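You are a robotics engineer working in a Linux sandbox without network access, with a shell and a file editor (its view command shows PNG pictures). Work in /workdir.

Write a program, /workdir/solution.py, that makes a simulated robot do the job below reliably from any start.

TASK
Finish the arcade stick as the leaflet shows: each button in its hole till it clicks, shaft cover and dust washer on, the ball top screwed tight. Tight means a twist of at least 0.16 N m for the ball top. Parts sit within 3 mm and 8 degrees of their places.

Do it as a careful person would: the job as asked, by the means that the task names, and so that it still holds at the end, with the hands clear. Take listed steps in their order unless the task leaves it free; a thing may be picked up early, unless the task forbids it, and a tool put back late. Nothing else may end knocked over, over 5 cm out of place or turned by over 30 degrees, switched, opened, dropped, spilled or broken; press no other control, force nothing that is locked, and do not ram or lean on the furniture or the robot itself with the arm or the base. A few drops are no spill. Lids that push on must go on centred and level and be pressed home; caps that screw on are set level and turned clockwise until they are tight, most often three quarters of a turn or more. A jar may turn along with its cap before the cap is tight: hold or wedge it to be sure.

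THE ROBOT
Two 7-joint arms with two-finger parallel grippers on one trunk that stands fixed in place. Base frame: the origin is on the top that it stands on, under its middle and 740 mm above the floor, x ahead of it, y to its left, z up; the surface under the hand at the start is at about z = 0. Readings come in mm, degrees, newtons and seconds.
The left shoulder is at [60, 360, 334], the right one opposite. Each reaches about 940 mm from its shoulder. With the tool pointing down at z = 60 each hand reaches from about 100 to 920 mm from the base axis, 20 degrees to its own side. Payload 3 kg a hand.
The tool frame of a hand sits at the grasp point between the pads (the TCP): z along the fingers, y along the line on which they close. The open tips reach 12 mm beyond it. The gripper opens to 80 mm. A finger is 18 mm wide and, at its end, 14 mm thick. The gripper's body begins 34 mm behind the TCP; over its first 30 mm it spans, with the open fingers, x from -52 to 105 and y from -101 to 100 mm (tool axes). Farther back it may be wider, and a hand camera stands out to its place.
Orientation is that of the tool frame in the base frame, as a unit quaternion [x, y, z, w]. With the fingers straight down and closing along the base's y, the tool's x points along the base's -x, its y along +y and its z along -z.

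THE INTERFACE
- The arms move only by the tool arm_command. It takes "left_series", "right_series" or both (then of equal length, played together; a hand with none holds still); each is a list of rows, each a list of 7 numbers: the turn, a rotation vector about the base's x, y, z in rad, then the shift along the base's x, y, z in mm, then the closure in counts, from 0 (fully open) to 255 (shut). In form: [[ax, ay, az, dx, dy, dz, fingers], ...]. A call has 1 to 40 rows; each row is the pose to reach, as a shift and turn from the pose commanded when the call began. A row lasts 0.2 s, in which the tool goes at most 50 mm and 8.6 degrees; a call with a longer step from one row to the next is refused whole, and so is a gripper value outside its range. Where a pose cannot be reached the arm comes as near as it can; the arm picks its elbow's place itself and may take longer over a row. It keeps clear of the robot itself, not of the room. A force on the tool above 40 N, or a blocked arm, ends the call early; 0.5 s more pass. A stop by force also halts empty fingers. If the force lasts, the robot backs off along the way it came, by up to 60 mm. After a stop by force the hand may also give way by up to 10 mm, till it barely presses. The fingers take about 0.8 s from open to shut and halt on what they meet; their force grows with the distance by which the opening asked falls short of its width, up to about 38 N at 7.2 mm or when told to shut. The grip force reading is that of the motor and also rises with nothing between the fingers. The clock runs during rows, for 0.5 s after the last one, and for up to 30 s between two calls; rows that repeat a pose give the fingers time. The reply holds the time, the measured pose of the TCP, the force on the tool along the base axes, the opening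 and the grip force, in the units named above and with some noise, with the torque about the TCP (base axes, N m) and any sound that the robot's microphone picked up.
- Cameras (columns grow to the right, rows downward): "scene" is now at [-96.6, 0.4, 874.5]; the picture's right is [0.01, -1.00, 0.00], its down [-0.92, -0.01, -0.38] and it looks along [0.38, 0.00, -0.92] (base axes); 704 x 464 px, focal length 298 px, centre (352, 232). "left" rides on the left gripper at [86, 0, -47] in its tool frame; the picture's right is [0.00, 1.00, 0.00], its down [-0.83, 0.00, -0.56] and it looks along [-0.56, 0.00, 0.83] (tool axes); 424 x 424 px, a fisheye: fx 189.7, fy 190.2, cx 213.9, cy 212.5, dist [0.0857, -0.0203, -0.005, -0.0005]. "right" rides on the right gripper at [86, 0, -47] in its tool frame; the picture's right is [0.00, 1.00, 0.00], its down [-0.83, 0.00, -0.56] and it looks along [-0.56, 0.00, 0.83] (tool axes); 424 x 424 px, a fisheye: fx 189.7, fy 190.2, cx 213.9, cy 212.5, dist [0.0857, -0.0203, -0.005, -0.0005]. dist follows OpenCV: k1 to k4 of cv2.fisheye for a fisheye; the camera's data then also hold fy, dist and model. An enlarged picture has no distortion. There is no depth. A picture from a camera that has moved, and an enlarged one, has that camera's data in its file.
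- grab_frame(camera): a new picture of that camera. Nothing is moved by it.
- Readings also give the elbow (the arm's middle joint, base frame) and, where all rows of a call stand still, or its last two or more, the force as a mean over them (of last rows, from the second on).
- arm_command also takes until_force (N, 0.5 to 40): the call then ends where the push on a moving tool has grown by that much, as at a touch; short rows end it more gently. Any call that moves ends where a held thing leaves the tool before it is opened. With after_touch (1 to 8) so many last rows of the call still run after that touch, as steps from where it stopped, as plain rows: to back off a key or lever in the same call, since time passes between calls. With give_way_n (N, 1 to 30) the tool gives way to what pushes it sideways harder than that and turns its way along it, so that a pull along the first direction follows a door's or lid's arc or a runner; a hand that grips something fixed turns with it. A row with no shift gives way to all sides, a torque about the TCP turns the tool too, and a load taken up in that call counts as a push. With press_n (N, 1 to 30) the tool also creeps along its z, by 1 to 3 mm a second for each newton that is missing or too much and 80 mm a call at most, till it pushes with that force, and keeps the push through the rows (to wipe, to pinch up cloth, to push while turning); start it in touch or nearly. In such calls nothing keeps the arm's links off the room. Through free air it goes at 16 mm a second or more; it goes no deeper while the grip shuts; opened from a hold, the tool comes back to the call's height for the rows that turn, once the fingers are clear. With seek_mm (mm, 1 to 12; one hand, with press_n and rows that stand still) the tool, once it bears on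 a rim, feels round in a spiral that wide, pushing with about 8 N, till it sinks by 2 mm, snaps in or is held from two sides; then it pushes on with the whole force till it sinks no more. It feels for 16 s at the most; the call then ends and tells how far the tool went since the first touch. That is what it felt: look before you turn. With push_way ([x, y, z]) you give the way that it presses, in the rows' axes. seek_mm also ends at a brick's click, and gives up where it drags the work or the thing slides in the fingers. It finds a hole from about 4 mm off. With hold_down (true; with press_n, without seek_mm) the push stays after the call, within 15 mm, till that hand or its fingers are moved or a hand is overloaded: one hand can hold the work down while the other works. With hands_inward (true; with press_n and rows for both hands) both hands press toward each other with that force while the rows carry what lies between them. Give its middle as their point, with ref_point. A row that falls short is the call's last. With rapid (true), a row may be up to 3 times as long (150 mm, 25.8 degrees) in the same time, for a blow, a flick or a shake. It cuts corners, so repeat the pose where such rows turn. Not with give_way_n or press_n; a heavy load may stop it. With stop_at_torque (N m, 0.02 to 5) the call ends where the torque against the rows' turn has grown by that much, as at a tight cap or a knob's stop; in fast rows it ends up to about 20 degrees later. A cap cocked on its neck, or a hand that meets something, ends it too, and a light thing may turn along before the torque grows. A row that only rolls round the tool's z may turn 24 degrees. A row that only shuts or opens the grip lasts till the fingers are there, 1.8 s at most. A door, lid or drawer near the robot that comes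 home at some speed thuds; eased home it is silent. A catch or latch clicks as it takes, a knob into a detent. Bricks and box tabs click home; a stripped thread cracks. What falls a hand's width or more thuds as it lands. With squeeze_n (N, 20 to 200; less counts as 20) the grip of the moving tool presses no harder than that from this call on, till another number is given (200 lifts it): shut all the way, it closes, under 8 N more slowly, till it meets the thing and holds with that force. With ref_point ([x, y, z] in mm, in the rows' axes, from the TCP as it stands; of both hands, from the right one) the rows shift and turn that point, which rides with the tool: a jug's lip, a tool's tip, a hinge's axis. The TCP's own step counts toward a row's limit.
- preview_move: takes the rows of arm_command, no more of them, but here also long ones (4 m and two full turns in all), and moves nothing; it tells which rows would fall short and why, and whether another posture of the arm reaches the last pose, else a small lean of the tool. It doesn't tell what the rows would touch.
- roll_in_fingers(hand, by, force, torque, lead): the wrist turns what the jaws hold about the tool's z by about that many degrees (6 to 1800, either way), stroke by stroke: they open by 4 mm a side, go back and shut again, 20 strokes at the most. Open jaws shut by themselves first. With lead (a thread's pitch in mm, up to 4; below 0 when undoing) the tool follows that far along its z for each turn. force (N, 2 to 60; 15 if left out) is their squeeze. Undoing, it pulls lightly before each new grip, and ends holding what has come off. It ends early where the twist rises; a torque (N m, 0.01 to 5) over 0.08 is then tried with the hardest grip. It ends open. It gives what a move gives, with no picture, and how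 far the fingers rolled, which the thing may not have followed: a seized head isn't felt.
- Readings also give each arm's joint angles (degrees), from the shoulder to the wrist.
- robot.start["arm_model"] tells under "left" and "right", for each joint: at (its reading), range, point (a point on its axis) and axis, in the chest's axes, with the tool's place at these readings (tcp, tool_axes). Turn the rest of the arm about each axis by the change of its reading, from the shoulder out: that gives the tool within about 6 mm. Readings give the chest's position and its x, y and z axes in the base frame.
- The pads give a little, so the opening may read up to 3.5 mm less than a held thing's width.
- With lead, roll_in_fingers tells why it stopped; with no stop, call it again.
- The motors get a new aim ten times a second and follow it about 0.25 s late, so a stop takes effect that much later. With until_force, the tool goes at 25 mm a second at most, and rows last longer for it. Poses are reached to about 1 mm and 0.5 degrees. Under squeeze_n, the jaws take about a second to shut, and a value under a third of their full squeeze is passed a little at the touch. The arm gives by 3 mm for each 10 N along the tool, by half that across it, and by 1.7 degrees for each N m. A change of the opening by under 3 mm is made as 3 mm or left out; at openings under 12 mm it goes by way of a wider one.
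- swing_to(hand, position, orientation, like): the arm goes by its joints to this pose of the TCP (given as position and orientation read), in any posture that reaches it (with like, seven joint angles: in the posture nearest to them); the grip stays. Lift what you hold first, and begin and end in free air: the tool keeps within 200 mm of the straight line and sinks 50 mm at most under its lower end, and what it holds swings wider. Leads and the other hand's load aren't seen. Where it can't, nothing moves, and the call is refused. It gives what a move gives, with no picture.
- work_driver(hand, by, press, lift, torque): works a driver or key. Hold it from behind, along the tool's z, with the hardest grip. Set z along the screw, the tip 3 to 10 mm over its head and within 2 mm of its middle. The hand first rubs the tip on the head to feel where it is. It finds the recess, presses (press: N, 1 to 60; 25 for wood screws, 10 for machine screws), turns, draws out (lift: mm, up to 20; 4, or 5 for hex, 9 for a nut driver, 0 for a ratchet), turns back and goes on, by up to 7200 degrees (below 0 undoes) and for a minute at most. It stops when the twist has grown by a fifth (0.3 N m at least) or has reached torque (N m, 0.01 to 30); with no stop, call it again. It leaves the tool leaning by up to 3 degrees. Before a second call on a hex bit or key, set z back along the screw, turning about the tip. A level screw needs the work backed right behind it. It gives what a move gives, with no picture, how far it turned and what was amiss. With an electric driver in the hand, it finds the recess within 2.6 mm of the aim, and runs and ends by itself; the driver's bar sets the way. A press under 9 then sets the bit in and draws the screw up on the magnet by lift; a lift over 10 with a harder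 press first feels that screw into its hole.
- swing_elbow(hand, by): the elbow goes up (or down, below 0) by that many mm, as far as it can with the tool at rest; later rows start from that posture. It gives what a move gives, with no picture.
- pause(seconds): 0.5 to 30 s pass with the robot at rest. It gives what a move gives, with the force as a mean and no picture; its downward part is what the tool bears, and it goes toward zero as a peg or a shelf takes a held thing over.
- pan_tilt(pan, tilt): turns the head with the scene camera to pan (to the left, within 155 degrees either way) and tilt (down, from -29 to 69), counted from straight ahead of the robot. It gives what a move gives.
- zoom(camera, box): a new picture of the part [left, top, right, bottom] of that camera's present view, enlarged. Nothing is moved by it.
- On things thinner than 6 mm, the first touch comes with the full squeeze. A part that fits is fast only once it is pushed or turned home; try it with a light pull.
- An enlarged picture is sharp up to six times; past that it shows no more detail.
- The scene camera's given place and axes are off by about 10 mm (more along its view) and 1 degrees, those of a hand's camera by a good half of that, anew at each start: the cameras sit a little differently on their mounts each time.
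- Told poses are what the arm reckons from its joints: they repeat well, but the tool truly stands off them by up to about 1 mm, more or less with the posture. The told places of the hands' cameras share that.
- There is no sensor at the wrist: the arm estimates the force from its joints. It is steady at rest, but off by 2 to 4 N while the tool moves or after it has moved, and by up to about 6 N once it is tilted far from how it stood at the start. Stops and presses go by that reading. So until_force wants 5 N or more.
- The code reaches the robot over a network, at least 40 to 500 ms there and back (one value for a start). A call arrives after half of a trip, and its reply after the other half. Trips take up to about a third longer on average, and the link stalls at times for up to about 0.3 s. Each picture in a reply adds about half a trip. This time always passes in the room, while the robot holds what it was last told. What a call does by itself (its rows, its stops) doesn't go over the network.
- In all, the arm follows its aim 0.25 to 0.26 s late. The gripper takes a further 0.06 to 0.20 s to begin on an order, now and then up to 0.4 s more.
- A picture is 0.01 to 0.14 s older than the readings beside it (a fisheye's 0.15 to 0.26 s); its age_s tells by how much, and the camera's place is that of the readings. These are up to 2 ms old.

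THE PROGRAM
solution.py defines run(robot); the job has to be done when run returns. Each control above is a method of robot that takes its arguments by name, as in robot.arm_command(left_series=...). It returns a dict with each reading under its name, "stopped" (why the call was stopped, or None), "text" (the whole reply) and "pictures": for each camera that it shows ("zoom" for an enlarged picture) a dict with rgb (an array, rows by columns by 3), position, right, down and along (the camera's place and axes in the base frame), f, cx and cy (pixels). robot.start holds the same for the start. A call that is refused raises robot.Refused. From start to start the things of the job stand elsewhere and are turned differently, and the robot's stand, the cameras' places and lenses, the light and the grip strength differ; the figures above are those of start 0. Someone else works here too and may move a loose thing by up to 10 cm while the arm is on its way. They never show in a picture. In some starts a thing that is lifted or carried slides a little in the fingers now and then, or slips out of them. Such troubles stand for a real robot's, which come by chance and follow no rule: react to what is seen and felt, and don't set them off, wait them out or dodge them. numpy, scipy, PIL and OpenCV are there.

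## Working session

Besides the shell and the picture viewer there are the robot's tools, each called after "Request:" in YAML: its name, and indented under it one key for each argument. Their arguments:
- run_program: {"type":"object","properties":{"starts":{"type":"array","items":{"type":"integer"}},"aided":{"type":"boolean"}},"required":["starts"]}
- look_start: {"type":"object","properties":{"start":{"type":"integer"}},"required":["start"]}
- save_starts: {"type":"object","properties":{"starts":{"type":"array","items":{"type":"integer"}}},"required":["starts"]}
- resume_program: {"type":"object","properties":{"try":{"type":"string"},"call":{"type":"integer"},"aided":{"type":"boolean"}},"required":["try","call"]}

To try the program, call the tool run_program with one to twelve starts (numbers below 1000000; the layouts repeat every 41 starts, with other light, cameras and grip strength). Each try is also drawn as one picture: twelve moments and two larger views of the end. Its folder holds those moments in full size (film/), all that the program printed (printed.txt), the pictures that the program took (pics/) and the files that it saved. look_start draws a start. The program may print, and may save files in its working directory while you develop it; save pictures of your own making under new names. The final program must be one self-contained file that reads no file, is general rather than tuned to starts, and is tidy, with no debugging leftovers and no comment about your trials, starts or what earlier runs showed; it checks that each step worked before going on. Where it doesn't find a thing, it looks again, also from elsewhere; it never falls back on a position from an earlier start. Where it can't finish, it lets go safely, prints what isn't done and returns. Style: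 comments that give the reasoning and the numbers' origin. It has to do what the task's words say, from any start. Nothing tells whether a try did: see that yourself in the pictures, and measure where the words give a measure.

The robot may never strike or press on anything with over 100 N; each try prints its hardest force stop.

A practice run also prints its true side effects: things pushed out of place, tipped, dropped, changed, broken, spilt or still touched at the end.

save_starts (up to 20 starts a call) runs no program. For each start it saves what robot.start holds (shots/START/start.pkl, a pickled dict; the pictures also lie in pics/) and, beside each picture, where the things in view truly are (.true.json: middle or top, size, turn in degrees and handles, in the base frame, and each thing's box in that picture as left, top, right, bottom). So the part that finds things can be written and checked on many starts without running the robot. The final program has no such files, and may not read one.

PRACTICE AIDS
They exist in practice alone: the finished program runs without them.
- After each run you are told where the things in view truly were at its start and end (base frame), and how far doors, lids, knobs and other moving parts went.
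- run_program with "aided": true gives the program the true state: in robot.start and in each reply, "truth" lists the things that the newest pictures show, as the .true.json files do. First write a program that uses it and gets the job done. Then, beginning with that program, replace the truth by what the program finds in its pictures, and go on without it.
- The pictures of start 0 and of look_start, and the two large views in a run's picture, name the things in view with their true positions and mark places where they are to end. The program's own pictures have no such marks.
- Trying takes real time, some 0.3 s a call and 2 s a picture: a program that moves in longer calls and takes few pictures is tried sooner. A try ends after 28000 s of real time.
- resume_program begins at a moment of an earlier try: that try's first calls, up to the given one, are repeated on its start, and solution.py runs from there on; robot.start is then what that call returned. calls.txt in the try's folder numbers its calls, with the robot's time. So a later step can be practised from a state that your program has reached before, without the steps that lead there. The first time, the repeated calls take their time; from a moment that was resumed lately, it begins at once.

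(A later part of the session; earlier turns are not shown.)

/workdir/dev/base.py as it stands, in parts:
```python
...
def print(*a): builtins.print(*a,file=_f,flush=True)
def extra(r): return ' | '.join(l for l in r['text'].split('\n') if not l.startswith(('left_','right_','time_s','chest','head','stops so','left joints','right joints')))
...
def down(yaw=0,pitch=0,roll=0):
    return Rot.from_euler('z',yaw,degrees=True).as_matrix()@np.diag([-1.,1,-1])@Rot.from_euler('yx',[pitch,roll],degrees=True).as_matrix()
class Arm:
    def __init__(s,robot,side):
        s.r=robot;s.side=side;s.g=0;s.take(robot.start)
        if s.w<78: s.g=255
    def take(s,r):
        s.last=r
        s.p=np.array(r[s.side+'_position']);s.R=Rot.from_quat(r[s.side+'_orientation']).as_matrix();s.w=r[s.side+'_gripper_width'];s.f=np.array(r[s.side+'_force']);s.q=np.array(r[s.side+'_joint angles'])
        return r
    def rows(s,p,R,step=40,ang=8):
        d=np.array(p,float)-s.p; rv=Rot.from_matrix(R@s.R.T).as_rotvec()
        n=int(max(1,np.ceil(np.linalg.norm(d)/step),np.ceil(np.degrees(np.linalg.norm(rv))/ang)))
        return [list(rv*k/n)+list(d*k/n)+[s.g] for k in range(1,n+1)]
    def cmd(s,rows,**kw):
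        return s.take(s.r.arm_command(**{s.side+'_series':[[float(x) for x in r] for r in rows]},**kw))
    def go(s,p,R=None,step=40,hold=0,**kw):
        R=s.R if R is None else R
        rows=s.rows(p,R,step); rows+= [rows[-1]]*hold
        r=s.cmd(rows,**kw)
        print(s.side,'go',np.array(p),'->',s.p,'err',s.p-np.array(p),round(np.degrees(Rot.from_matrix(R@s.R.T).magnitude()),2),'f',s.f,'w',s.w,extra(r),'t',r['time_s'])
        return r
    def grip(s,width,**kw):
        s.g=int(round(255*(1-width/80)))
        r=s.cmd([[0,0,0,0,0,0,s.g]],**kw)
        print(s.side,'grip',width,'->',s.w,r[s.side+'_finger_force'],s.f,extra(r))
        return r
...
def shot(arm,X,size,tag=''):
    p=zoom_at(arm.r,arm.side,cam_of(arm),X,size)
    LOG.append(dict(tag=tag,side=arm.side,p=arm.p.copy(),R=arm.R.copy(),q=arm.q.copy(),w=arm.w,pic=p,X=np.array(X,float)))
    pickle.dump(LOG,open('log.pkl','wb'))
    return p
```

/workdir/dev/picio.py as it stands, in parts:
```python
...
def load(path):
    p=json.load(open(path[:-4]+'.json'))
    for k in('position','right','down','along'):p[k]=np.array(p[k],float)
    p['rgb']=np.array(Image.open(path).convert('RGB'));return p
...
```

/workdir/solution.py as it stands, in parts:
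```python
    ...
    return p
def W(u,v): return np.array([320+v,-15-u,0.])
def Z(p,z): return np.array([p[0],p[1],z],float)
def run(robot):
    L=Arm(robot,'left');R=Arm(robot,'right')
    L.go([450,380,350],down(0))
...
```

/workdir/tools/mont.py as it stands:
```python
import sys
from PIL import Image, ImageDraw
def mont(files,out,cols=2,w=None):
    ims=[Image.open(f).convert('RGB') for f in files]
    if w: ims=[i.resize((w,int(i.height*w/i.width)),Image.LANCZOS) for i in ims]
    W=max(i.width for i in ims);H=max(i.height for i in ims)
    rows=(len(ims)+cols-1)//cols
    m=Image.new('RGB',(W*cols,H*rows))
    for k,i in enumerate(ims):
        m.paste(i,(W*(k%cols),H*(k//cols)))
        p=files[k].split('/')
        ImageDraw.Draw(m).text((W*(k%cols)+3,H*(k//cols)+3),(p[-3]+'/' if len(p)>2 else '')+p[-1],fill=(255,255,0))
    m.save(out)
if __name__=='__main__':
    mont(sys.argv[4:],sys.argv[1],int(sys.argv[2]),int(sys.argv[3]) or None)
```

```bash
cd /workdir; d=$(ls -d runs/* | tail -1); cut -c10-220 $d/log.txt | sed 's/err \[[^]]*\]//; s/  */ /g' | head -90; python3 tools/mont.py pics/a.png 6 280 $d/pics/*zoom.png
```

```text
450 380 350] -> [449.8 380.2 349.8] 0.0 f [1.1 0. 2.3] w 80.1 t 2.3
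[ 310. -309. 300.] -> [ 309.6 -308.8 299.1] 0.26 f [-0.9 -0.2 1.4] w 80.1 t 3.9
p 50 -> 50.1 0.1 [-1.4 0.2 1.3] 
[ 310. -309. 60.] -> [ 310.4 -309.4 179.1] 0.11 f [-2. 0.7 -0.2] w 50.1 right hand out of reach, approached as far as the arm can: row 4 (row 4: the arm would meet the robot's body; 
[ 310. -309. 30.] -> [ 310.4 -309.4 178.9] 0.11 f [-2.1 0.7 -0.2] w 50.1 right hand out of reach, approached as far as the arm can: row 1 (row 1: the arm would meet the robot's body; 
p 0 -> 0.0 28.4 [-2. 0.7 -0.2] 
[ 310. -309. 110.] -> [ 310.4 -309.4 178.9] 0.0 f [-2. 0.6 -0.2] w 0.0 right hand out of reach, approached as far as the arm can: row 1 (row 1: the arm would meet the robot's body; short
[ 342. -101. 110.] -> [ 341.5 -100.5 109.9] 0.26 f [-1.5 1.2 -2. ] w 0.0 t 11.9
[ 342. -101. 86.] -> [ 342.1 -102. 86.6] 0.26 f [-3.5 2.5 -1. ] w 0.0 t 13.6
[ 342. -101. 86.] -> [ 342.1 -100.2 85.7] 0.0 f [-2.3 2.6 -0.3] w 0.0 t 14.8
[ 342. -101. 82.] -> [ 342.3 -101.4 82.1] 0.0 f [-1.9 0.5 0.1] w 0.0 t 16.7
[ 342. -101. 80.] -> [ 341.9 -101.1 79.7] 0.0 f [-3.5 0.4 -0.4] w 0.0 t 18.3
[ 342. -101. 78.] -> [ 341.9 -101.2 78.8] 0.0 f [-2.2 1.4 0.2] w 0.0 t 19.7
[ 342. -101. 76.] -> [ 341.7 -100.6 75.5] 0.0 f [-3.4 1.2 0.6] w 0.0 t 21.3
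[ 342. -101. 74.] -> [ 341.6 -100.4 74.7] 0.0 f [-4.2 0.1 0.5] w 0.0 t 22.7
p 42 -> 41.7 0.1 [-4.4 1.6 -0.8] 
[ 342. -101. 100.] -> [ 341.4 -100.7 99.2] 0.0 f [-1. 0.6 -1.5] w 41.7 t 24.8
p 0 -> 0.0 26.5 [-0.4 1.1 -1.9] 
[ 342. -101. 86.] -> [ 342.6 -101.2 86.1] 0.0 f [-2.3 0.8 -0.6] w 0.0 t 27.1
[ 342. -101. 84.] -> [ 341.6 -101.2 84.4] 0.0 f [-2.5 1.7 -0.6] w 0.0 t 28.7
[ 342. -101. 82.] -> [ 342.4 -101.1 82.1] 0.0 f [-2.8 0.2 -0.5] w 0.0 t 30.2
[ 342. -101. 80.] -> [ 342.3 -100.9 79.5] 0.0 f [-3. 2. -2.6] w 0.0 t 31.8
[ 342. -101. 78.] -> [ 341.4 -101. 78.5] 0.0 f [-1.3 2.1 -2. ] w 0.0 t 33.2
[ 342. -101. 76.] -> [ 342.2 -101. 75.9] 0.0 f [-2.8 0.6 -0.5] w 0.0 t 34.8
[ 342. -101. 74.] -> [ 342.1 -101.2 73.9] 0.0 f [-3.9 1. 0.4] w 0.0 t 36.4
[ 342. -101. 72.] -> [ 342. -101.2 72.3] 0.0 f [-4.1 1.8 0.9] w 0.0 t 37.8
[ 342. -101. 70.] -> [ 341.9 -101. 69.7] 0.0 f [-3. 1.6 -0.8] w 0.0 t 39.4
[ 342. -101. 68.] -> [ 341.8 -100.9 68.5] 0.0 f [-3.1 -0.1 0.2] w 0.0 t 40.8
[ 342. -101. 66.] -> [ 341.9 -100.8 65.3] 0.0 f [-2.7 1.6 1.9] w 0.0 t 42.3
[ 342. -101. 64.] -> [ 342.8 -100.7 64.2] 0.0 f [-1.5 1.2 1. ] w 0.0 t 43.7
[ 342. -101. 100.] -> [ 341.5 -101.1 99.9] 0.11 f [-2.5 -0.8 -0.2] w 0.0 t 44.5
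[450. -5. 120.] -> [449.9 -4.8 120.1] 0.34 f [-2.7 1. -2.2] w 0.0 t 46.0
p 50 -> 50.4 0.0 [-2.4 1.3 -2.1] 
[450. -5. 60.] -> [450.1 -4.6 59.9] 0.0 f [-0.5 1.9 -1.8] w 50.4 t 48.6
[450. -5. 30.] -> [450.4 -5.2 29.9] 0.11 f [-2.9 2.1 -1.2] w 50.4 t 50.2
p 0 -> 31.4 37.9 [-2.9 2.1 -1.1] 
[450. -5. 110.] -> [449.7 -5.1 110.4] 0.0 f [-1.8 1.8 -1.6] w 31.4 t 52.7
[344. -64. 110.] -> [343.8 -64.2 109.6] 0.0 f [-4.2 1.5 -2.2] w 31.4 t 54.0
[345. -64. 86.] -> [345.4 -64. 86.3] 0.0 f [-1.1 2. -0.5] w 31.4 t 55.8
[345. -64. 86.] -> [345.4 -64. 86.3] 0.0 f [-1.1 2. -0.5] w 31.4 t 57.0
[345. -64. 82.] -> [344.3 -64.1 82.1] 0.0 f [-1.6 1.8 0.8] w 31.4 t 59.1
[345. -64. 80.] -> [345.2 -64.1 79.8] 0.0 f [-3.6 1.9 0.2] w 31.4 t 60.7
[345. -64. 78.] -> [345.1 -64.1 79.7] 0.16 f [-4.8 1.5 4.8] w 31.4 t 62.1
[345. -64. 76.] -> [344.4 -63.7 79.3] 0.11 f [-7.9 0.6 13.8] w 31.1 t 63.9
[345. -64. 74.] -> [343.5 -63.7 78.5] 0.0 f [-18.1 -2.2 31.5] w 31.1 t 66.1
p 42 -> 42.0 0.0 [-0.8 1.3 -1.6] 
[344. -64. 100.] -> [345.6 -64.1 90.9] 0.11 f [-2. 1.6 0.5] w 42.0 t 68.5
p 0 -> 0.0 27.0 [-2. 1.6 0.5] 
[344. -64. 86.] -> [344.1 -63.9 86.5] 0.0 f [-3.9 1.6 -3.6] w 0.0 t 70.8
[344. -64. 84.] -> [343.7 -63.7 83.9] 0.0 f [-2.1 0.7 -1.9] w 0.0 t 72.4
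[344. -64. 82.] -> [343.8 -64.4 81.6] 0.0 f [-2.7 2.7 -1.4] w 0.0 t 73.8
[344. -64. 80.] -> [344.3 -64.3 79.9] 0.0 f [-1.1 2.9 -0.8] w 0.0 t 75.2
[344. -64. 78.] -> [344.2 -63.5 78.2] 0.0 f [-2.7 2.9 -0.3] w 0.0 t 76.6
[344. -64. 76.] -> [344. -64.4 76.1] 0.0 f [-0.7 1.4 -1.3] w 0.0 t 78.2
[344. -64. 74.] -> [343.9 -63.3 74.3] 0.11 f [-1.9 1.7 1.3] w 0.0 t 79.8
[344. -64. 72.] -> [344. -63.6 74.1] 0.16 f [-3.9 4.5 7.6] w 0.0 t 81.3
[344. -64. 70.] -> [343.9 -63.7 73.3] 0.0 f [-6.1 4.3 16.2] w 0.0 heard: snap t 83.3
[344. -64. 68.] -> [344. -63.8 73.3] 0.0 f [-10.1 3.1 32. ] w 0.0 t 85.5
[344. -64. 100.] -> [344. -65.6 88.5] 0.11 f [-3.3 4.4 -0.5] w 0.0 t 86.3
[ 421. -183. 120.] -> [ 421.7 -183.3 120.7] 0.2 f [-2.1 0.8 0.3] w 0.0 t 87.8
p 50 -> 49.6 0.0 [-1.3 1.6 0.6] 
[ 421. -183. 60.] -> [ 421.1 -182.2 59.7] 0.11 f [-3. 1.8 0.8] w 49.6 t 90.2
[ 421. -183. 30.] -> [ 421.2 -183.5 29.9] 0.11 f [-0.3 1. 0.4] w 49.6 t 91.8
p 0 -> 31.6 37.8 [-0.2 1. 0.5] 
[ 421. -183. 110.] -> [ 421. -183.1 110.5] 0.11 f [-1.9 0.5 -0.9] w 31.6 t 94.3
[332. -27. 110.] -> [331.5 -26.7 110.3] 0.16 f [-1.2 0. -0.8] w 31.6 t 95.9
[334. -27. 86.] -> [334.7 -27.6 86.1] 0.11 f [-1.6 -0.1 0. ] w 31.6 t 97.6
[334. -27. 86.] -> [333.8 -26.6 86. ] 0.0 f [-2.3 0.4 -0.8] w 31.6 t 98.8
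[334. -27. 82.] -> [334. -26.4 81.9] 0.0 f [-0.7 1.9 -1.8] w 31.6 t 100.9
[334. -27. 80.] -> [333.9 -27.5 81. ] 0.11 f [-1.7 0.9 2.3] w 31.6 t 102.2
[334. -27. 78.] -> [333.7 -27.4 80.8] 0.2 f [-4.6 -0.9 11.5] w 31.6 t 104.0
[334. -27. 76.] -> [332.5 -27. 79.8] 0.26 f [-13.1 -5.7 23.9] w 31.6 t 106.1
[334. -27. 74.] -> [332.2 -27.1 79.4] 0.16 f [-2.5 2.6 -1.6] w 31.6 stopped in row 5 (right hand): the force on the tool passed its limit at 44 N (the readings are from after the stop); t
p 42 -> 41.7 0.1 [-2.5 2.6 -1.5] 
[332. -27. 100.] -> [332. -26.7 99.7] 0.11 f [-2.3 1. -0.6] w 41.7 t 109.4
p 0 -> 0.0 28.5 [-2.2 0.8 -0.4] 
[332. -27. 86.] -> [332.1 -27.3 89.2] 0.11 f [-3. 1.4 0.7] w 0.0 stopped in row 2 (right hand): the force on the tool passed its limit at 40 N (the readings are from after the stop); th
[332. -27. 84.] -> [332.1 -27.1 88.8] 0.11 f [-7.1 -0.4 14.9] w 0.0 t 114.2
[332. -27. 82.] -> [332.6 -27. 88.3] 0.23 f [-9.8 -3.1 35.5] w 0.0 t 116.5
[332. -27. 100.] -> [331.8 -26.9 89. ] 0.36 f [-2.1 1.6 2.4] w 0.0 t 117.3
```

View /workdir/pics/a.png

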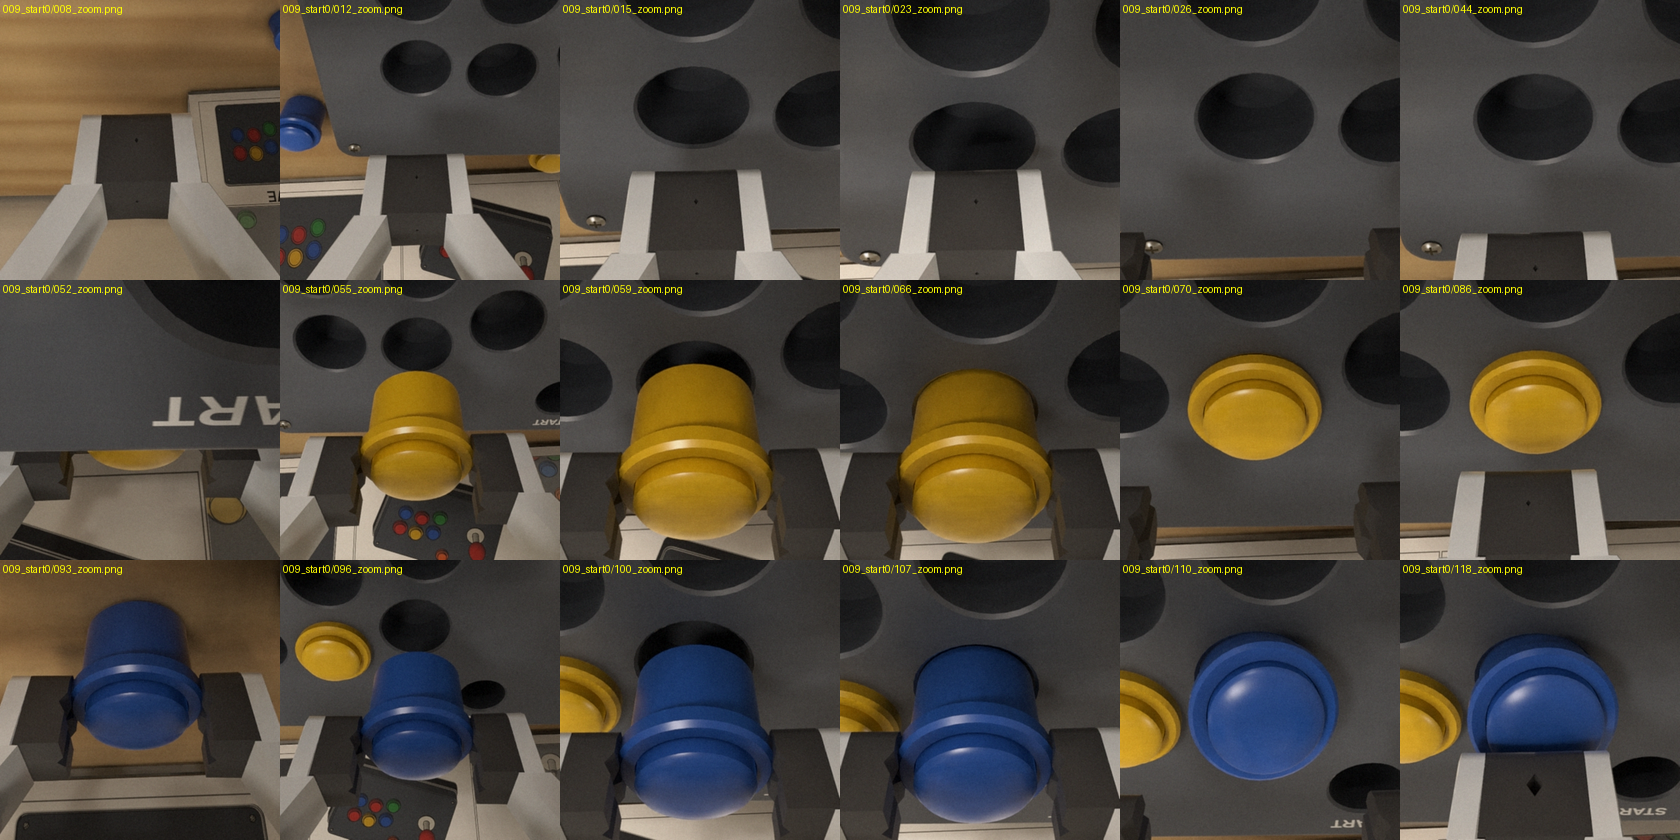

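```bash
cd /workdir; python3 - <<'EOF'
s=open('dev/base.py').read()
s=s.replace("s.r=robot;s.side=side;s.g=0;s.take(robot.start)","s.r=robot;s.side=side;s.g=0;s.take(robot.start);s.cp=s.p.copy();s.cR=s.R.copy()")
s=s.replace("d=np.array(p,float)-s.p; rv=Rot.from_matrix(R@s.R.T).as_rotvec()","d=np.array(p,float)-s.cp; rv=Rot.from_matrix(R@s.cR.T).as_rotvec()")
s=s.replace("""        return s.take(s.r.arm_command(**{s.side+'_series':[[float(x) for x in r] for r in rows]},**kw))""",
"""        r=s.take(s.r.arm_command(**{s.side+'_series':[[float(x) for x in r] for r in rows]},**kw))
        s.cp=s.cp+np.array(rows[-1][3:6]);s.cR=Rot.from_rotvec(rows[-1][:3]).as_matrix()@s.cR
        if r['stopped'] or 'out of reach' in r['text'] or 'press_n' in kw or 'give_way_n' in kw: s.cp=s.p.copy();s.cR=s.R.copy()
        return r""")
s=s.replace("R=s.R if R is None else R","R=s.cR if R is None else R")
s+='''
def W(u,v): return np.array([320+v,-15-u,0.])
def Z(p,z): return np.array([p[0],p[1],z],float)
'''
open('dev/base.py','w').write(s)
EOF
cat dev/base.py > solution.py; cat >> solution.py <<'EOF'
def run(robot):
    L=Arm(robot,'left');R=Arm(robot,'right')
    L.go([450,380,350],down(0))
    R.go([340,-60,130],down(0))
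    for k in range(2): R.take(robot.pause(seconds=.5));print('pause',R.p)
    for k in range(1,7): R.go([340+.2*k,-60,130])
    for k in range(1,5): R.go([341.2-.3*k,-60+.3*k,130])
    for k in range(1,5): R.go([340,-58.8,130-3*k],step=1)
    R.go([340,-58.8,130],step=1)
    for b,h,off in (([450,-5],W(49,24),2.0),([421,-183],W(12,12),0.0)):
        R.go(Z(b,120),down(0));R.grip(50)
        R.go(Z(b,60),hold=1);R.go(Z(b,30),step=10,hold=2)
        R.grip(0)
        R.go(Z(b,110));R.go(Z(h,110))
        h2=h+[off,0,0]
        R.go(Z(h2,85),step=10,hold=2)
        if off:
            r=R.cmd([[0]*6+[255]]*3,press_n=9,seek_mm=4);print(extra(r),R.p,R.f,r['time_s'])
        else:
            R.go(Z(h,74),step=1,until_force=5)
        shot(R,R.p+[0,0,-25],70,'in')
        R.grip(42)
        R.go(Z(h,100));shot(R,Z(h,58),70,'released')
        R.grip(0)
        R.go(Z(h,78),hold=1)
        r=R.cmd([[0]*6+[255]]*12,press_n=22);print(extra(r),R.p,R.f,r['time_s'])
        R.go(Z(h,100));shot(R,Z(h,58),70,'pressed')
    R.go([450,-330,350],down(0))
    S=W(-78,-8)
    # cover
    c=[296,224];Rm=down(-90)
    L.go(Z(c,300),Rm);L.grip(40);L.go(Z(c,60));L.go(Z(c,27),step=10,hold=1);L.grip(0,squeeze_n=20)
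    L.go(Z(c,135));L.go(Z(S,135));shot(L,L.p+[0,0,-20],70)
    L.go(Z(S,119),step=5,hold=1);shot(L,L.p+[0,0,-20],70)
    L.go(Z(S,80),step=1.5,until_force=5);shot(L,L.p+[0,0,-10],70)
    L.grip(30);L.go(Z(S,130));shot(L,Z(S,70),70)
    c=[387,227]
    L.go(Z(c,150));L.grip(55);L.go(Z(c,60));L.go(Z(c,31),step=10,hold=1);shot(L,L.p+[0,0,-8],70);L.grip(0)
    L.go(Z(c,135));L.go(Z(S,135));shot(L,L.p+[0,0,-20],70)
    L.go(Z(S,100),step=5,hold=1);shot(L,L.p+[0,0,-10],70)
    L.go(Z(S,66),step=1.5,until_force=5);shot(L,L.p+[0,0,-10],70)
    L.grip(50);L.go(Z(S,130));shot(L,Z(S,70),70)
    c=[170,98]
    L.go(Z(c,150));L.grip(55);L.go(Z(c,60));L.go(Z(c,18),step=10,hold=1);shot(L,L.p+[0,0,0],70);L.grip(0,squeeze_n=200)
    L.go(Z(c,135));L.go(Z(S,135));shot(L,L.p+[0,0,-20],70)
    L.go(Z(S,110),step=5,hold=1);shot(L,L.p+[0,0,-10],70)
    L.go(Z(S,95),step=.7,until_force=5);shot(L,L.p+[0,0,-10],70)
    for k in range(3):
        r=L.take(robot.roll_in_fingers(hand='left',by=1800,torque=0.25,lead=1.0));print(extra(r),L.p,L.q,L.f,L.w,r['time_s'])
        shot(L,L.p+[0,0,-10],70)
        if 'tight' in r['text']: break
EOF
```

```text
(no output)
```

Request:
run_program:
  starts: [0]
  aided: true

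```text
start 0: the program ran to its end; ended at 299 s after 106 calls; force stops 2, the hardest at 44 N; side effects: none; picture: runs/010_start0/film.png
truly, at the start (base frame, mm): arcade stick case middle [320.0, -15.0, 45.0], turned -90.0 degrees; shaft cover middle [296.0, 224.0, 14.0], turned -127.0 degrees; dust washer middle [387.0, 227.0, 23.0], turned -93.0 degrees; large blue button middle [421.0, -183.0, 14.0], turned 77.0 degrees; large yellow button middle [450.0, -5.0, 14.0], turned -53.0 degrees; large red button middle [310.0, -309.0, 14.0], turned 80.0 degrees; large green button middle [100.0, -134.0, 14.0], turned -18.0 degrees; large red button middle [170.0, 7.0, 14.0], turned 39.0 degrees; large blue button middle [254.0, -249.0, 14.0], turned 54.0 degrees; small orange button middle [84.0, 91.0, 14.0], turned 175.0 degrees; ball top middle [170.0, 98.0, 16.0], turned 23.0 degrees; arcade stick leaflet middle [597.0, -45.0, 133.0], turned -87.0 degrees; hard drive middle [408.0, 317.0, 54.0], turned -90.0 degrees; hard drive middle [408.0, 355.0, 54.0], turned -90.0 degrees; hard drive middle [408.0, 393.0, 54.0], turned -90.0 degrees; hard drive middle [408.0, 431.0, 54.0], turned -90.0 degrees
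truly, at the end (base frame, mm): arcade stick case middle [319.0, -13.0, 45.0], turned -89.0 degrees; shaft cover middle [310.0, 64.0, 66.0], turned -126.0 degrees; dust washer middle [387.0, 227.0, 23.0], turned -93.0 degrees; large blue button middle [331.0, -25.0, 47.0], turned 79.0 degrees; large yellow button middle [343.0, -62.0, 47.0], turned -52.0 degrees; large red button middle [310.0, -309.0, 14.0], turned 80.0 degrees; large green button middle [100.0, -134.0, 14.0], turned -18.0 degrees; large red button middle [170.0, 7.0, 14.0], turned 39.0 degrees; large blue button middle [254.0, -249.0, 14.0], turned 54.0 degrees; small orange button middle [84.0, 91.0, 14.0], turned 175.0 degrees; ball top middle [310.0, 65.0, 97.0], turned -127.0 degrees; peg board middle [408.0, 204.0, 13.0], turned -93.0 degrees; antenna middle [334.0, 311.0, 47.0], turned -90.0 degrees; hard drive middle [408.0, 317.0, 54.0], turned -90.0 degrees; small heat sink middle [268.0, 331.0, 24.0], turned -90.0 degrees; antenna middle [334.0, 349.0, 47.0], turned -90.0 degrees
```

```bash
cd /workdir; d=$(ls -d runs/* | tail -1); cut -c1-520 $d/log.txt | sed 's/right go//; s/left go//; s/-> \[[^]]*\]//; s/  */ /g' | grep -v grip| head -90; python3 tools/mont.py pics/a.png 6 280 $d/pics/*zoom.png
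```

```text
 [450 380 350] err [-0.2 0.2 -0.2] 0.0 f [1.1 0. 2.3] w 80.1 t 2.3
 [340 -60 130] err [-0.8 0.2 0.3] 0.11 f [-2. 0.4 1.6] w 80.1 t 4.5
pause [339.9 -59.9 130. ]
pause [339.8 -59.9 130. ]
 [340.2 -60. 130. ] err [-0.4 0.1 0. ] 0.0 f [-2. 0.8 0.7] w 80.1 t 7.4
 [340.4 -60. 130. ] err [-0.6 0.1 0. ] 0.0 f [-1.9 0.8 0.7] w 80.1 t 8.2
 [340.6 -60. 130. ] err [ 0.3 0. -0.2] 0.0 f [-1.5 1.6 0.3] w 80.1 t 9.0
 [340.8 -60. 130. ] err [ 0. 0.1 -0.2] 0.0 f [-1.5 1.6 0.3] w 80.1 t 9.8
 [341. -60. 130.] err [-0.2 0. -0.2] 0.0 f [-1.4 1.7 0.4] w 80.1 t 10.6
 [341.2 -60. 130. ] err [-0.4 0. -0.2] 0.0 f [-1.5 1.6 0.3] w 80.1 t 11.4
 [340.9 -59.7 130. ] err [-0.1 -0.2 -0.2] 0.0 f [-1.5 1.6 0.3] w 80.1 t 12.2
 [340.6 -59.4 130. ] err [ 0.2 -0.6 -0.2] 0.0 f [-1.4 1.6 0.3] w 80.1 t 12.9
 [340.3 -59.1 130. ] err [ 0.5 -0.8 -0.2] 0.0 f [-1.5 1.6 0.3] w 80.1 t 13.7
 [340. -58.8 130. ] err [-0.1 -0.1 -0.1] 0.0 f [-1.5 1.8 -1.5] w 80.1 t 14.5
 [340. -58.8 127. ] err [-0.3 -0.1 -0.2] 0.0 f [-1.8 1.4 0.7] w 80.1 t 15.7
 [340. -58.8 124. ] err [-0.8 0. -0.3] 0.0 f [-3.3 1. 0.5] w 80.1 t 16.9
 [340. -58.8 121. ] err [-0.2 0.2 -0.2] 0.0 f [-2.2 2.7 0.1] w 80.1 t 18.1
 [340. -58.8 118. ] err [-0.2 0.3 -0.2] 0.0 f [-2. 1.5 0.4] w 80.1 t 19.2
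 [340. -58.8 130. ] err [-0.3 0.2 0.1] 0.0 f [-0.2 1. 0.1] w 80.1 t 22.2
 [450. -5. 120.] err [ 0.3 -0.5 -0.6] 0.26 f [-3.6 1.2 0.1] w 80.1 t 23.8
 [450. -5. 60.] err [-0.1 -0.3 0.5] 0.16 f [-2.3 1.5 -1.4] w 50.1 t 26.2
 [450. -5. 30.] err [ 0.2 -0.1 0.2] 0.16 f [-0.8 2.2 -2.5] w 50.1 t 27.8
 [450. -5. 110.] err [-0.3 -0.5 0.5] 0.16 f [-3. 2.1 -0.6] w 31.6 t 30.4
 [344. -64. 110.] err [-0.7 -0.9 0.2] 0.16 f [-2.2 1.7 -0.2] w 31.6 t 31.8
 [346. -64. 85.] err [0.1 0.2 0.4] 0.16 f [-3.6 1.6 -0.9] w 31.6 t 33.4
the right tool went since the first touch: [-1.9, -0.3, -16.6] | stopped in row 3 (right hand): it sank and bears again, or is held from two sides; the commanded pose is now the measured one [344. -64.2 64.4] [-1.9 0.6 -0.2] 37.7
 [344. -64. 100.] err [-0.7 -0.8 -0.3] 0.0 f [-3. -0.2 0. ] w 41.7 t 39.5
 [344. -64. 78.] err [-0.8 -0.5 -0.7] 0.11 f [-1.9 1.5 0.7] w 0.0 t 41.8
heard: snap [343.6 -63.8 73.1] [-9.8 -5.6 20.9] 44.8
 [344. -64. 100.] err [-0.9 -0.7 -7.6] 0.11 f [-3.1 -0.4 -1.7] w 0.0 t 45.8
 [ 421. -183. 120.] err [ 0.1 -0.3 -7.3] 0.28 f [-3.9 -2.1 -0.7] w 0.0 t 47.3
 [ 421. -183. 60.] err [-0.6 -0.8 -7.2] 0.11 f [-3.2 1.7 -1.2] w 50.4 t 49.9
 [ 421. -183. 30.] err [-0.2 -0.9 -6.8] 0.11 f [-3.1 1.9 1. ] w 50.4 t 51.4
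 [ 421. -183. 110.] err [-0.8 -0.3 -7.3] 0.16 f [-2.9 2. 0.5] w 31.9 t 53.6
 [332. -27. 110.] err [-1. 0.1 -7. ] 0.2 f [-1.9 1.6 -1. ] w 31.9 t 55.2
 [332. -27. 85.] err [ 0.2 -0.5 -7.1] 0.11 f [-3.7 2.8 -1.5] w 31.9 t 56.8
 [332. -27. 74.] err [-0.2 0. -1.2] 0.16 f [-2.7 0.6 1. ] w 31.9 stopped in row 7 (right hand): the force on the tool changed by as much as was asked; the commanded pose now lies on the row's line, as far along as the tool got t 58.8
 [332. -27. 100.] err [-0.2 -0.8 -0.4] 0.11 f [-3.2 -0.7 0.2] w 42.0 t 60.7
 [332. -27. 78.] err [ 0. -0.2 7.5] 0.16 f [-3.2 1.2 1.3] w 0.0 stopped in row 2 (right hand): the force on the tool passed its limit at 40 N (the readings are from after the stop); the commanded pose is now the measured one t 63.0
heard: snap [332.5 -26.6 73.2] [-4.4 -6. 22.2] 66.0
 [332. -27. 100.] err [-0.8 -0.8 -7.9] 0.16 f [-1.2 0.8 -0.5] w 0.0 t 66.8
 [ 450 -330 350] err [-0.4 -0.9 -7.8] 0.2 f [-3.6 3.2 -0.1] w 0.0 t 69.9
 [296. 224. 300.] err [-0.2 0.2 -0.2] 0.34 f [1.1 0.5 3. ] w 80.1 t 72.9
 [296. 224. 60.] err [ 0. -0.2 -0.2] 0.23 f [0.2 0.2 2.2] w 40.0 t 77.2
 [296. 224. 27.] err [-0.2 0.1 0. ] 0.23 f [0.2 0.8 1. ] w 40.0 t 78.8
 [296. 224. 135.] err [-0.1 0.3 0.2] 0.18 f [ 1. -0.5 1.1] w 12.3 t 82.1
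 [312. 63. 135.] err [-0.6 0.6 -0.1] 0.23 f [ 1.1 -0.4 1.4] w 12.3 t 84.5
 [312. 63. 119.] err [-0.7 0.2 0.4] 0.23 f [ 0. -0.9 1.2] w 12.3 t 86.2
 [312. 63. 80.] err [-0.2 0.2 0.1] 0.23 f [0.6 0.2 2.2] w 12.3 t 92.1
 [312. 63. 130.] err [-0.8 0.2 0.2] 0.3 f [1.2 0.4 1.2] w 30.5 t 94.3
 [387. 227. 150.] err [-0.3 0. 0. ] 0.23 f [0.2 0.8 1.5] w 30.5 t 96.7
 [387. 227. 60.] err [-0.5 0. -0.8] 0.23 f [1.5 0.8 1.5] w 55.4 t 99.2
 [387. 227. 31.] err [ 1.4 4.4 15.2] 5.31 f [0.9 0.7 3. ] w 55.4 stopped in row 4 (left hand): the force on the tool passed its limit at 44 N (the readings are from after the stop); the commanded pose is now the measured one t 100.6
 [387. 227. 135.] err [-0.2 -0.7 -0.2] 1.0 f [ 0.9 -0.5 2.4] w 0.0 t 105.1
 [312. 63. 135.] err [ 0.7 0.7 -0.1] 0.84 f [1.3 0.2 3.6] w 0.0 t 107.5
 [312. 63. 100.] err [0.3 0. 1.5] 0.84 f [0.1 1.7 5.3] w 0.0 t 109.8
 [312. 63. 66.] err [ 0.1 -0.1 35.5] 0.94 f [0.4 0.6 2.4] w 0.0 stopped in row 3 (left hand): the force on the tool changed by as much as was asked; the commanded pose now lies on the row's line, as far along as the tool got t 111.0
 [312. 63. 130.] err [ 0.6 0.5 -0.4] 0.11 f [ 1. -0.3 2.2] w 50.1 t 113.3
 [170. 98. 150.] err [-0.2 0.8 -0.2] 0.36 f [0.6 0.8 1. ] w 50.1 t 114.8
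 [170. 98. 60.] err [-0.3 -0.2 -0.2] 0.16 f [ 0.8 -0.2 1.7] w 55.2 t 117.8
 [170. 98. 18.] err [-0.5 0. 0.5] 0.41 f [0. 0.4 4. ] w 55.2 t 120.2
 [170. 98. 135.] err [-1.1 0.3 0.2] 0.41 f [ 1.6 -0.9 -0.6] w 32.5 t 122.7
 [312. 63. 135.] err [0. 0.1 0.2] 0.26 f [1.7 0.8 1.3] w 32.5 t 124.0
 [312. 63. 110.] err [-0.8 0.1 0.1] 0.41 f [0.4 0.2 2.4] w 32.5 t 125.9
 [312. 63. 95.] err [-0.5 0.3 9.1] 0.57 f [ 0.2 -0.6 -1.8] w 32.5 stopped in row 10 (left hand): the force on the tool changed by as much as was asked; the commanded pose now lies on the row's line, as far along as the tool got t 128.6
fingers rolled: 1050.0 | strokes: 7 [310.8 63.1 108. ] [ -65.8 -5. 118. 156.2 3.5 25. -191. ] [1.4 0.7 1.5] 50.4 195.8
fingers rolled: 900.0 | strokes: 6 [309.9 63.5 107.2] [ -66.1 -4.8 118.3 156.5 0.9 24.3 -189.6] [ 0. -0.3 2.3] 50.4 260.7
fingers rolled: 312.0 | strokes: 4 | stopped: the twist at the wrist rose to the torque asked for [309.9 63.9 111.5] [ -49.4 -7.3 103. 156.6 9.8 25. -128.9] [ 1.5 -0.8 1.3] 49.6 299.1
```

View /workdir/pics/a.png

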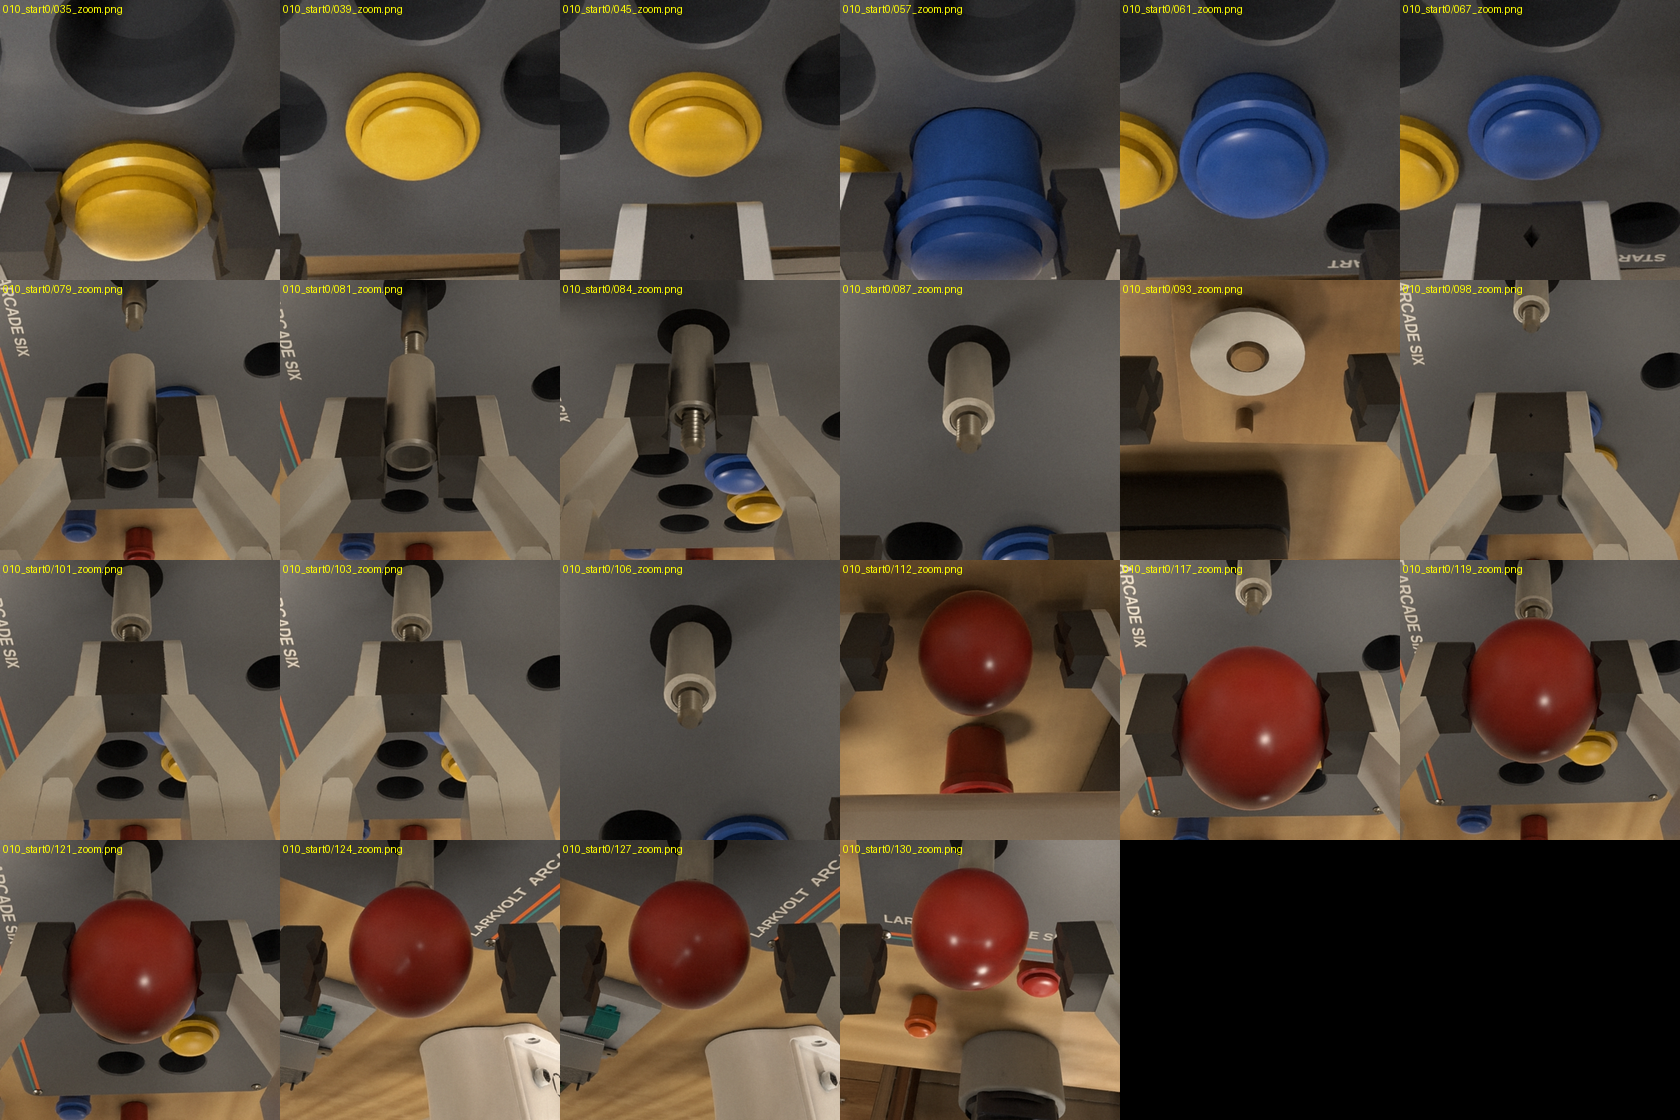

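```bash
cd /workdir; cat dev/base.py > solution.py; cat >> solution.py <<'EOF'
def run(robot):
    L=Arm(robot,'left');R=Arm(robot,'right')
    L.go([450,450,350],down(0))
    R.go([380,-50,300],down(-90));R.go([380,-50,300],down(-170,-35))
    R.go([380,-50,300],down(-90));R.go([330,-50,250],down(90));R.go([330,-50,250],down(180,-40))
    r=robot.grab_frame(camera='right');shot(R,[20,0,150],400)
    R.go([330,-50,250],down(90));R.go([400,-250,300],down(0))
    out={}
    for A,B,sg in((R,L,-1),):
        for x in range(50,401,50):
            for y in range(-400,351,50):
                if np.hypot(x-60,abs(y)-360)<110 or np.hypot(x,y)<70:continue
                for yaw in range(-90,241,30):
                    yaw=yaw*-sg
                    rows=[]
                    def row(p,yw):
                        rows.append([0,0,float(np.radians(yw))]+[float(v) for v in np.array(p)-A.cp]+[100])
                    row([max(x,330),y,250],yaw/2);row([max(x,330),y,250],yaw);row([x,y,150],yaw);row([x,y,25],yaw)
                    out[A.side,x,y,yaw]=robot.preview_move(**{A.side+'_series':rows})['text']
            pickle.dump(out,open('reach.pkl','wb'))
EOF
```

```text
(no output)
```

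Request:
run_program:
  starts: [0]
  aided: true

```text
start 0: the program ran to its end; ended at 129 s after 1354 calls; force stops 0; side effects: none; picture: runs/011_start0/film.png
truly, at the start (base frame, mm): arcade stick case middle [320.0, -15.0, 45.0], turned -90.0 degrees; shaft cover middle [296.0, 224.0, 14.0], turned -127.0 degrees; dust washer middle [387.0, 227.0, 23.0], turned -93.0 degrees; large blue button middle [421.0, -183.0, 14.0], turned 77.0 degrees; large yellow button middle [450.0, -5.0, 14.0], turned -53.0 degrees; large red button middle [310.0, -309.0, 14.0], turned 80.0 degrees; large green button middle [100.0, -134.0, 14.0], turned -18.0 degrees; large red button middle [170.0, 7.0, 14.0], turned 39.0 degrees; large blue button middle [254.0, -249.0, 14.0], turned 54.0 degrees; small orange button middle [84.0, 91.0, 14.0], turned 175.0 degrees; ball top middle [170.0, 98.0, 16.0], turned 23.0 degrees; arcade stick leaflet middle [597.0, -45.0, 133.0], turned -87.0 degrees; hard drive middle [408.0, 317.0, 54.0], turned -90.0 degrees; hard drive middle [408.0, 355.0, 54.0], turned -90.0 degrees; hard drive middle [408.0, 393.0, 54.0], turned -90.0 degrees; hard drive middle [408.0, 431.0, 54.0], turned -90.0 degrees
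truly, at the end (base frame, mm): arcade stick case middle [320.0, -15.0, 45.0], turned -90.0 degrees; shaft cover middle [296.0, 224.0, 14.0], turned -127.0 degrees; dust washer middle [387.0, 227.0, 23.0], turned -93.0 degrees; large blue button middle [421.0, -183.0, 14.0], turned 77.0 degrees; large yellow button middle [450.0, -5.0, 14.0], turned -53.0 degrees; large red button middle [310.0, -309.0, 14.0], turned 80.0 degrees; large green button middle [100.0, -134.0, 14.0], turned -18.0 degrees; large red button middle [170.0, 7.0, 14.0], turned 39.0 degrees; large blue button middle [254.0, -249.0, 14.0], turned 54.0 degrees; small orange button middle [84.0, 91.0, 14.0], turned 175.0 degrees; ball top middle [170.0, 98.0, 16.0], turned 23.0 degrees; hard drive middle [408.0, 431.0, 54.0], turned -90.0 degrees; hard drive middle [408.0, 393.0, 54.0], turned -90.0 degrees; hard drive middle [408.0, 355.0, 54.0], turned -90.0 degrees; hard drive middle [408.0, 317.0, 54.0], turned -90.0 degrees; thumb nut middle [334.0, 431.0, 26.0], turned -90.0 degrees
```

```bash
cd /workdir; d=$(ls -d runs/* | tail -1); cut -c1-300 $d/log.txt | sed 's/right go//; s/left go//; s/-> \[[^]]*\]//; s/  */ /g'; python3 tools/mont.py pics/a.png 2 0 $d/pics/*zoom.png $(ls $d/pics/*right.png | tail -1); python3 - $d <<'EOF'
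import pickle,sys,re,collections
o=pickle.load(open(sys.argv[1]+'/reach.pkl','rb'))
def ch(t):
    if t is None:return ' '
    if 'every row' in t:return '#'
    if 'no clear posture' in t: return '.'
    return 'o'
for y in range(350,-401,-50):
    print('%4d'%y,' | '.join(''.join(ch(o.get(('right',x,y,w))) for w in range(-90,241,30)) for x in range(50,401,50)))
c=collections.Counter(re.sub(r'-?[\d.]+','N',re.sub(r'row [\d, ]+ \(','(',t)) for t in o.values())
for k,v in c.most_common(14):print(v,k[:300])
EOF
```

```text
 [450 450 350] err [-0.9 0.5 -0.1] 0.16 f [ 0.8 -1. 1.3] w 80.1 t 2.0
 [380 -50 300] err [-0.4 0. -0.2] 0.36 f [-3.6 0.2 0.1] w 80.1 t 5.0
 [380 -50 300] err [ 0.2 -0.2 -0.5] 55.92 f [-3.3 -1.8 0.4] w 80.1 right hand out of reach, approached as far as the arm can: row 5 (row 5: the arm would meet the robot's body; short by 0.0 mm and 9.0 degrees) t 6.6
 [380 -50 300] err [-0.2 -0.2 0.4] 0.28 f [-2. 0.7 -1. ] w 80.1 t 8.0
 [330 -50 250] err [-0.2 0.2 0.4] 0.26 f [-3.7 2.1 -0.9] w 80.1 t 13.1
 [330 -50 250] err [0. 0. 0.3] 0.34 f [-2.9 1. -0.4] w 80.1 t 16.3
 [330 -50 250] err [-0.6 -0.5 0.6] 0.4 f [-3.1 0.2 -1.7] w 80.1 t 19.9
 [ 400 -250 300] err [-0.5 -0.8 0.5] 0.49 f [-1.6 1.6 -0.4] w 80.1 t 22.9
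 350              |              |              | ............ | .......oooo. | oooooooooooo | oooooooooooo | oooooooooooo
 300              |              |              | ............ | .o..o..oooo. | oooooooooooo | oooooooooooo | oooooooooooo
 250 ............ | ............ | ............ | .......###.. | oo########## | o########### | o########### | o###########
 200 ............ | .....ooo.... | ......###... | o.########## | o########### | o########### | o########### | ############
 150 .ooo#####oo# | oo########## | o########### | o########### | o########### | ############ | ############ | ############
 100 oo.....#..## | ooo######### | o########### | o########### | ############ | ############ | ############ | ############
  50 ............ | ..o#.#..#### | o########### | o########### | ############ | ############ | ############ | ############
   0              | ..#.#...###. | oo########## | ############ | ############ | ############ | ############ | ############
 -50 ............ | .o.##..####. | oo########## | ############ | ############ | ############ | ############ | ############
-100 o.#..####..# | o####ooooooo | ###########o | ############ | ############ | ############ | ############ | ############
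-150 oooooo.ooooo | oooooooooooo | oooooooooooo | oooooooooooo | #########ooo | ############ | ############ | ############
-200 o..........o | o..........o | o.........oo | ooooo.oooooo | oooooooooooo | ########oooo | ############ | ############
-250 ............ | ............ | ............ | .........ooo | oooooooooooo | #########ooo | ###########o | ############
-300              |              |              | ............ | ..o..o..oooo | oooooooooooo | ###########o | ############
-350              |              |              | ............ | ..o..o..oooo | oooooooooooo | ######oooooo | ############
-400              |              |              | ............ | .o..o..oooo. | oooooooooooo | #########ooo | ############
750 every row is in reach
108 right hand would fall short: (row N: the arm would meet the robot's body; short by N mm and N degrees; another posture of the arm reaches the last pose)
88 right hand would fall short: (row N: the arm would meet the other arm; short by N mm and N degrees; another posture of the arm reaches the last pose)
79 right hand would fall short: (row N: joint N, N at its end (N is at the shoulder); short by N mm and N degrees; another posture of the arm reaches the last pose)
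78 right hand would fall short: (row N: the arm would meet the robot's body; short by N mm and N degrees; no clear posture reaches the last pose from here; it does with the tool turned by [N, N, N] degrees about the base axes)
53 right hand would fall short: (row N: the arm would meet the other arm; short by N mm and N degrees; no clear posture reaches the last pose from here)
45 right hand would fall short: (row N: the arm would meet the robot's body; short by N mm and N degrees; no clear posture reaches the last pose from here)
40 right hand would fall short: (row N: the arm would meet the other arm; short by N mm and N degrees; no clear posture reaches the last pose from here; it does with the tool turned by [N, N, N] degrees about the base axes)
37 right hand would fall short: (row N: joint N, N at its end (N is at the shoulder); short by N mm and N degrees; no clear posture reaches the last pose from here)
34 right hand would fall short: (row N: joint N, N at its end (N is at the shoulder); short by N mm and N degrees; no clear posture reaches the last pose from here; it does with the tool turned by [N, N, N] degrees about the base axes)
19 right hand would fall short: (row N: joint N at its end (N is at the shoulder); short by N mm and N degrees; another posture of the arm reaches the last pose)
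7 right hand would fall short: (row N: joint N at its end (N is at the shoulder); short by N mm and N degrees; no clear posture reaches the last pose from here)
4 right hand would fall short: (row N: joint N at its end (N is at the shoulder); short by N mm and N degrees; no clear posture reaches the last pose from here; it does with the tool turned by [N, N, N] degrees about the base axes)
2 right hand would fall short: (row N: joint N, N, N at its end (N is at the shoulder); short by N mm and N degrees; another posture of the arm reaches the last pose)
```

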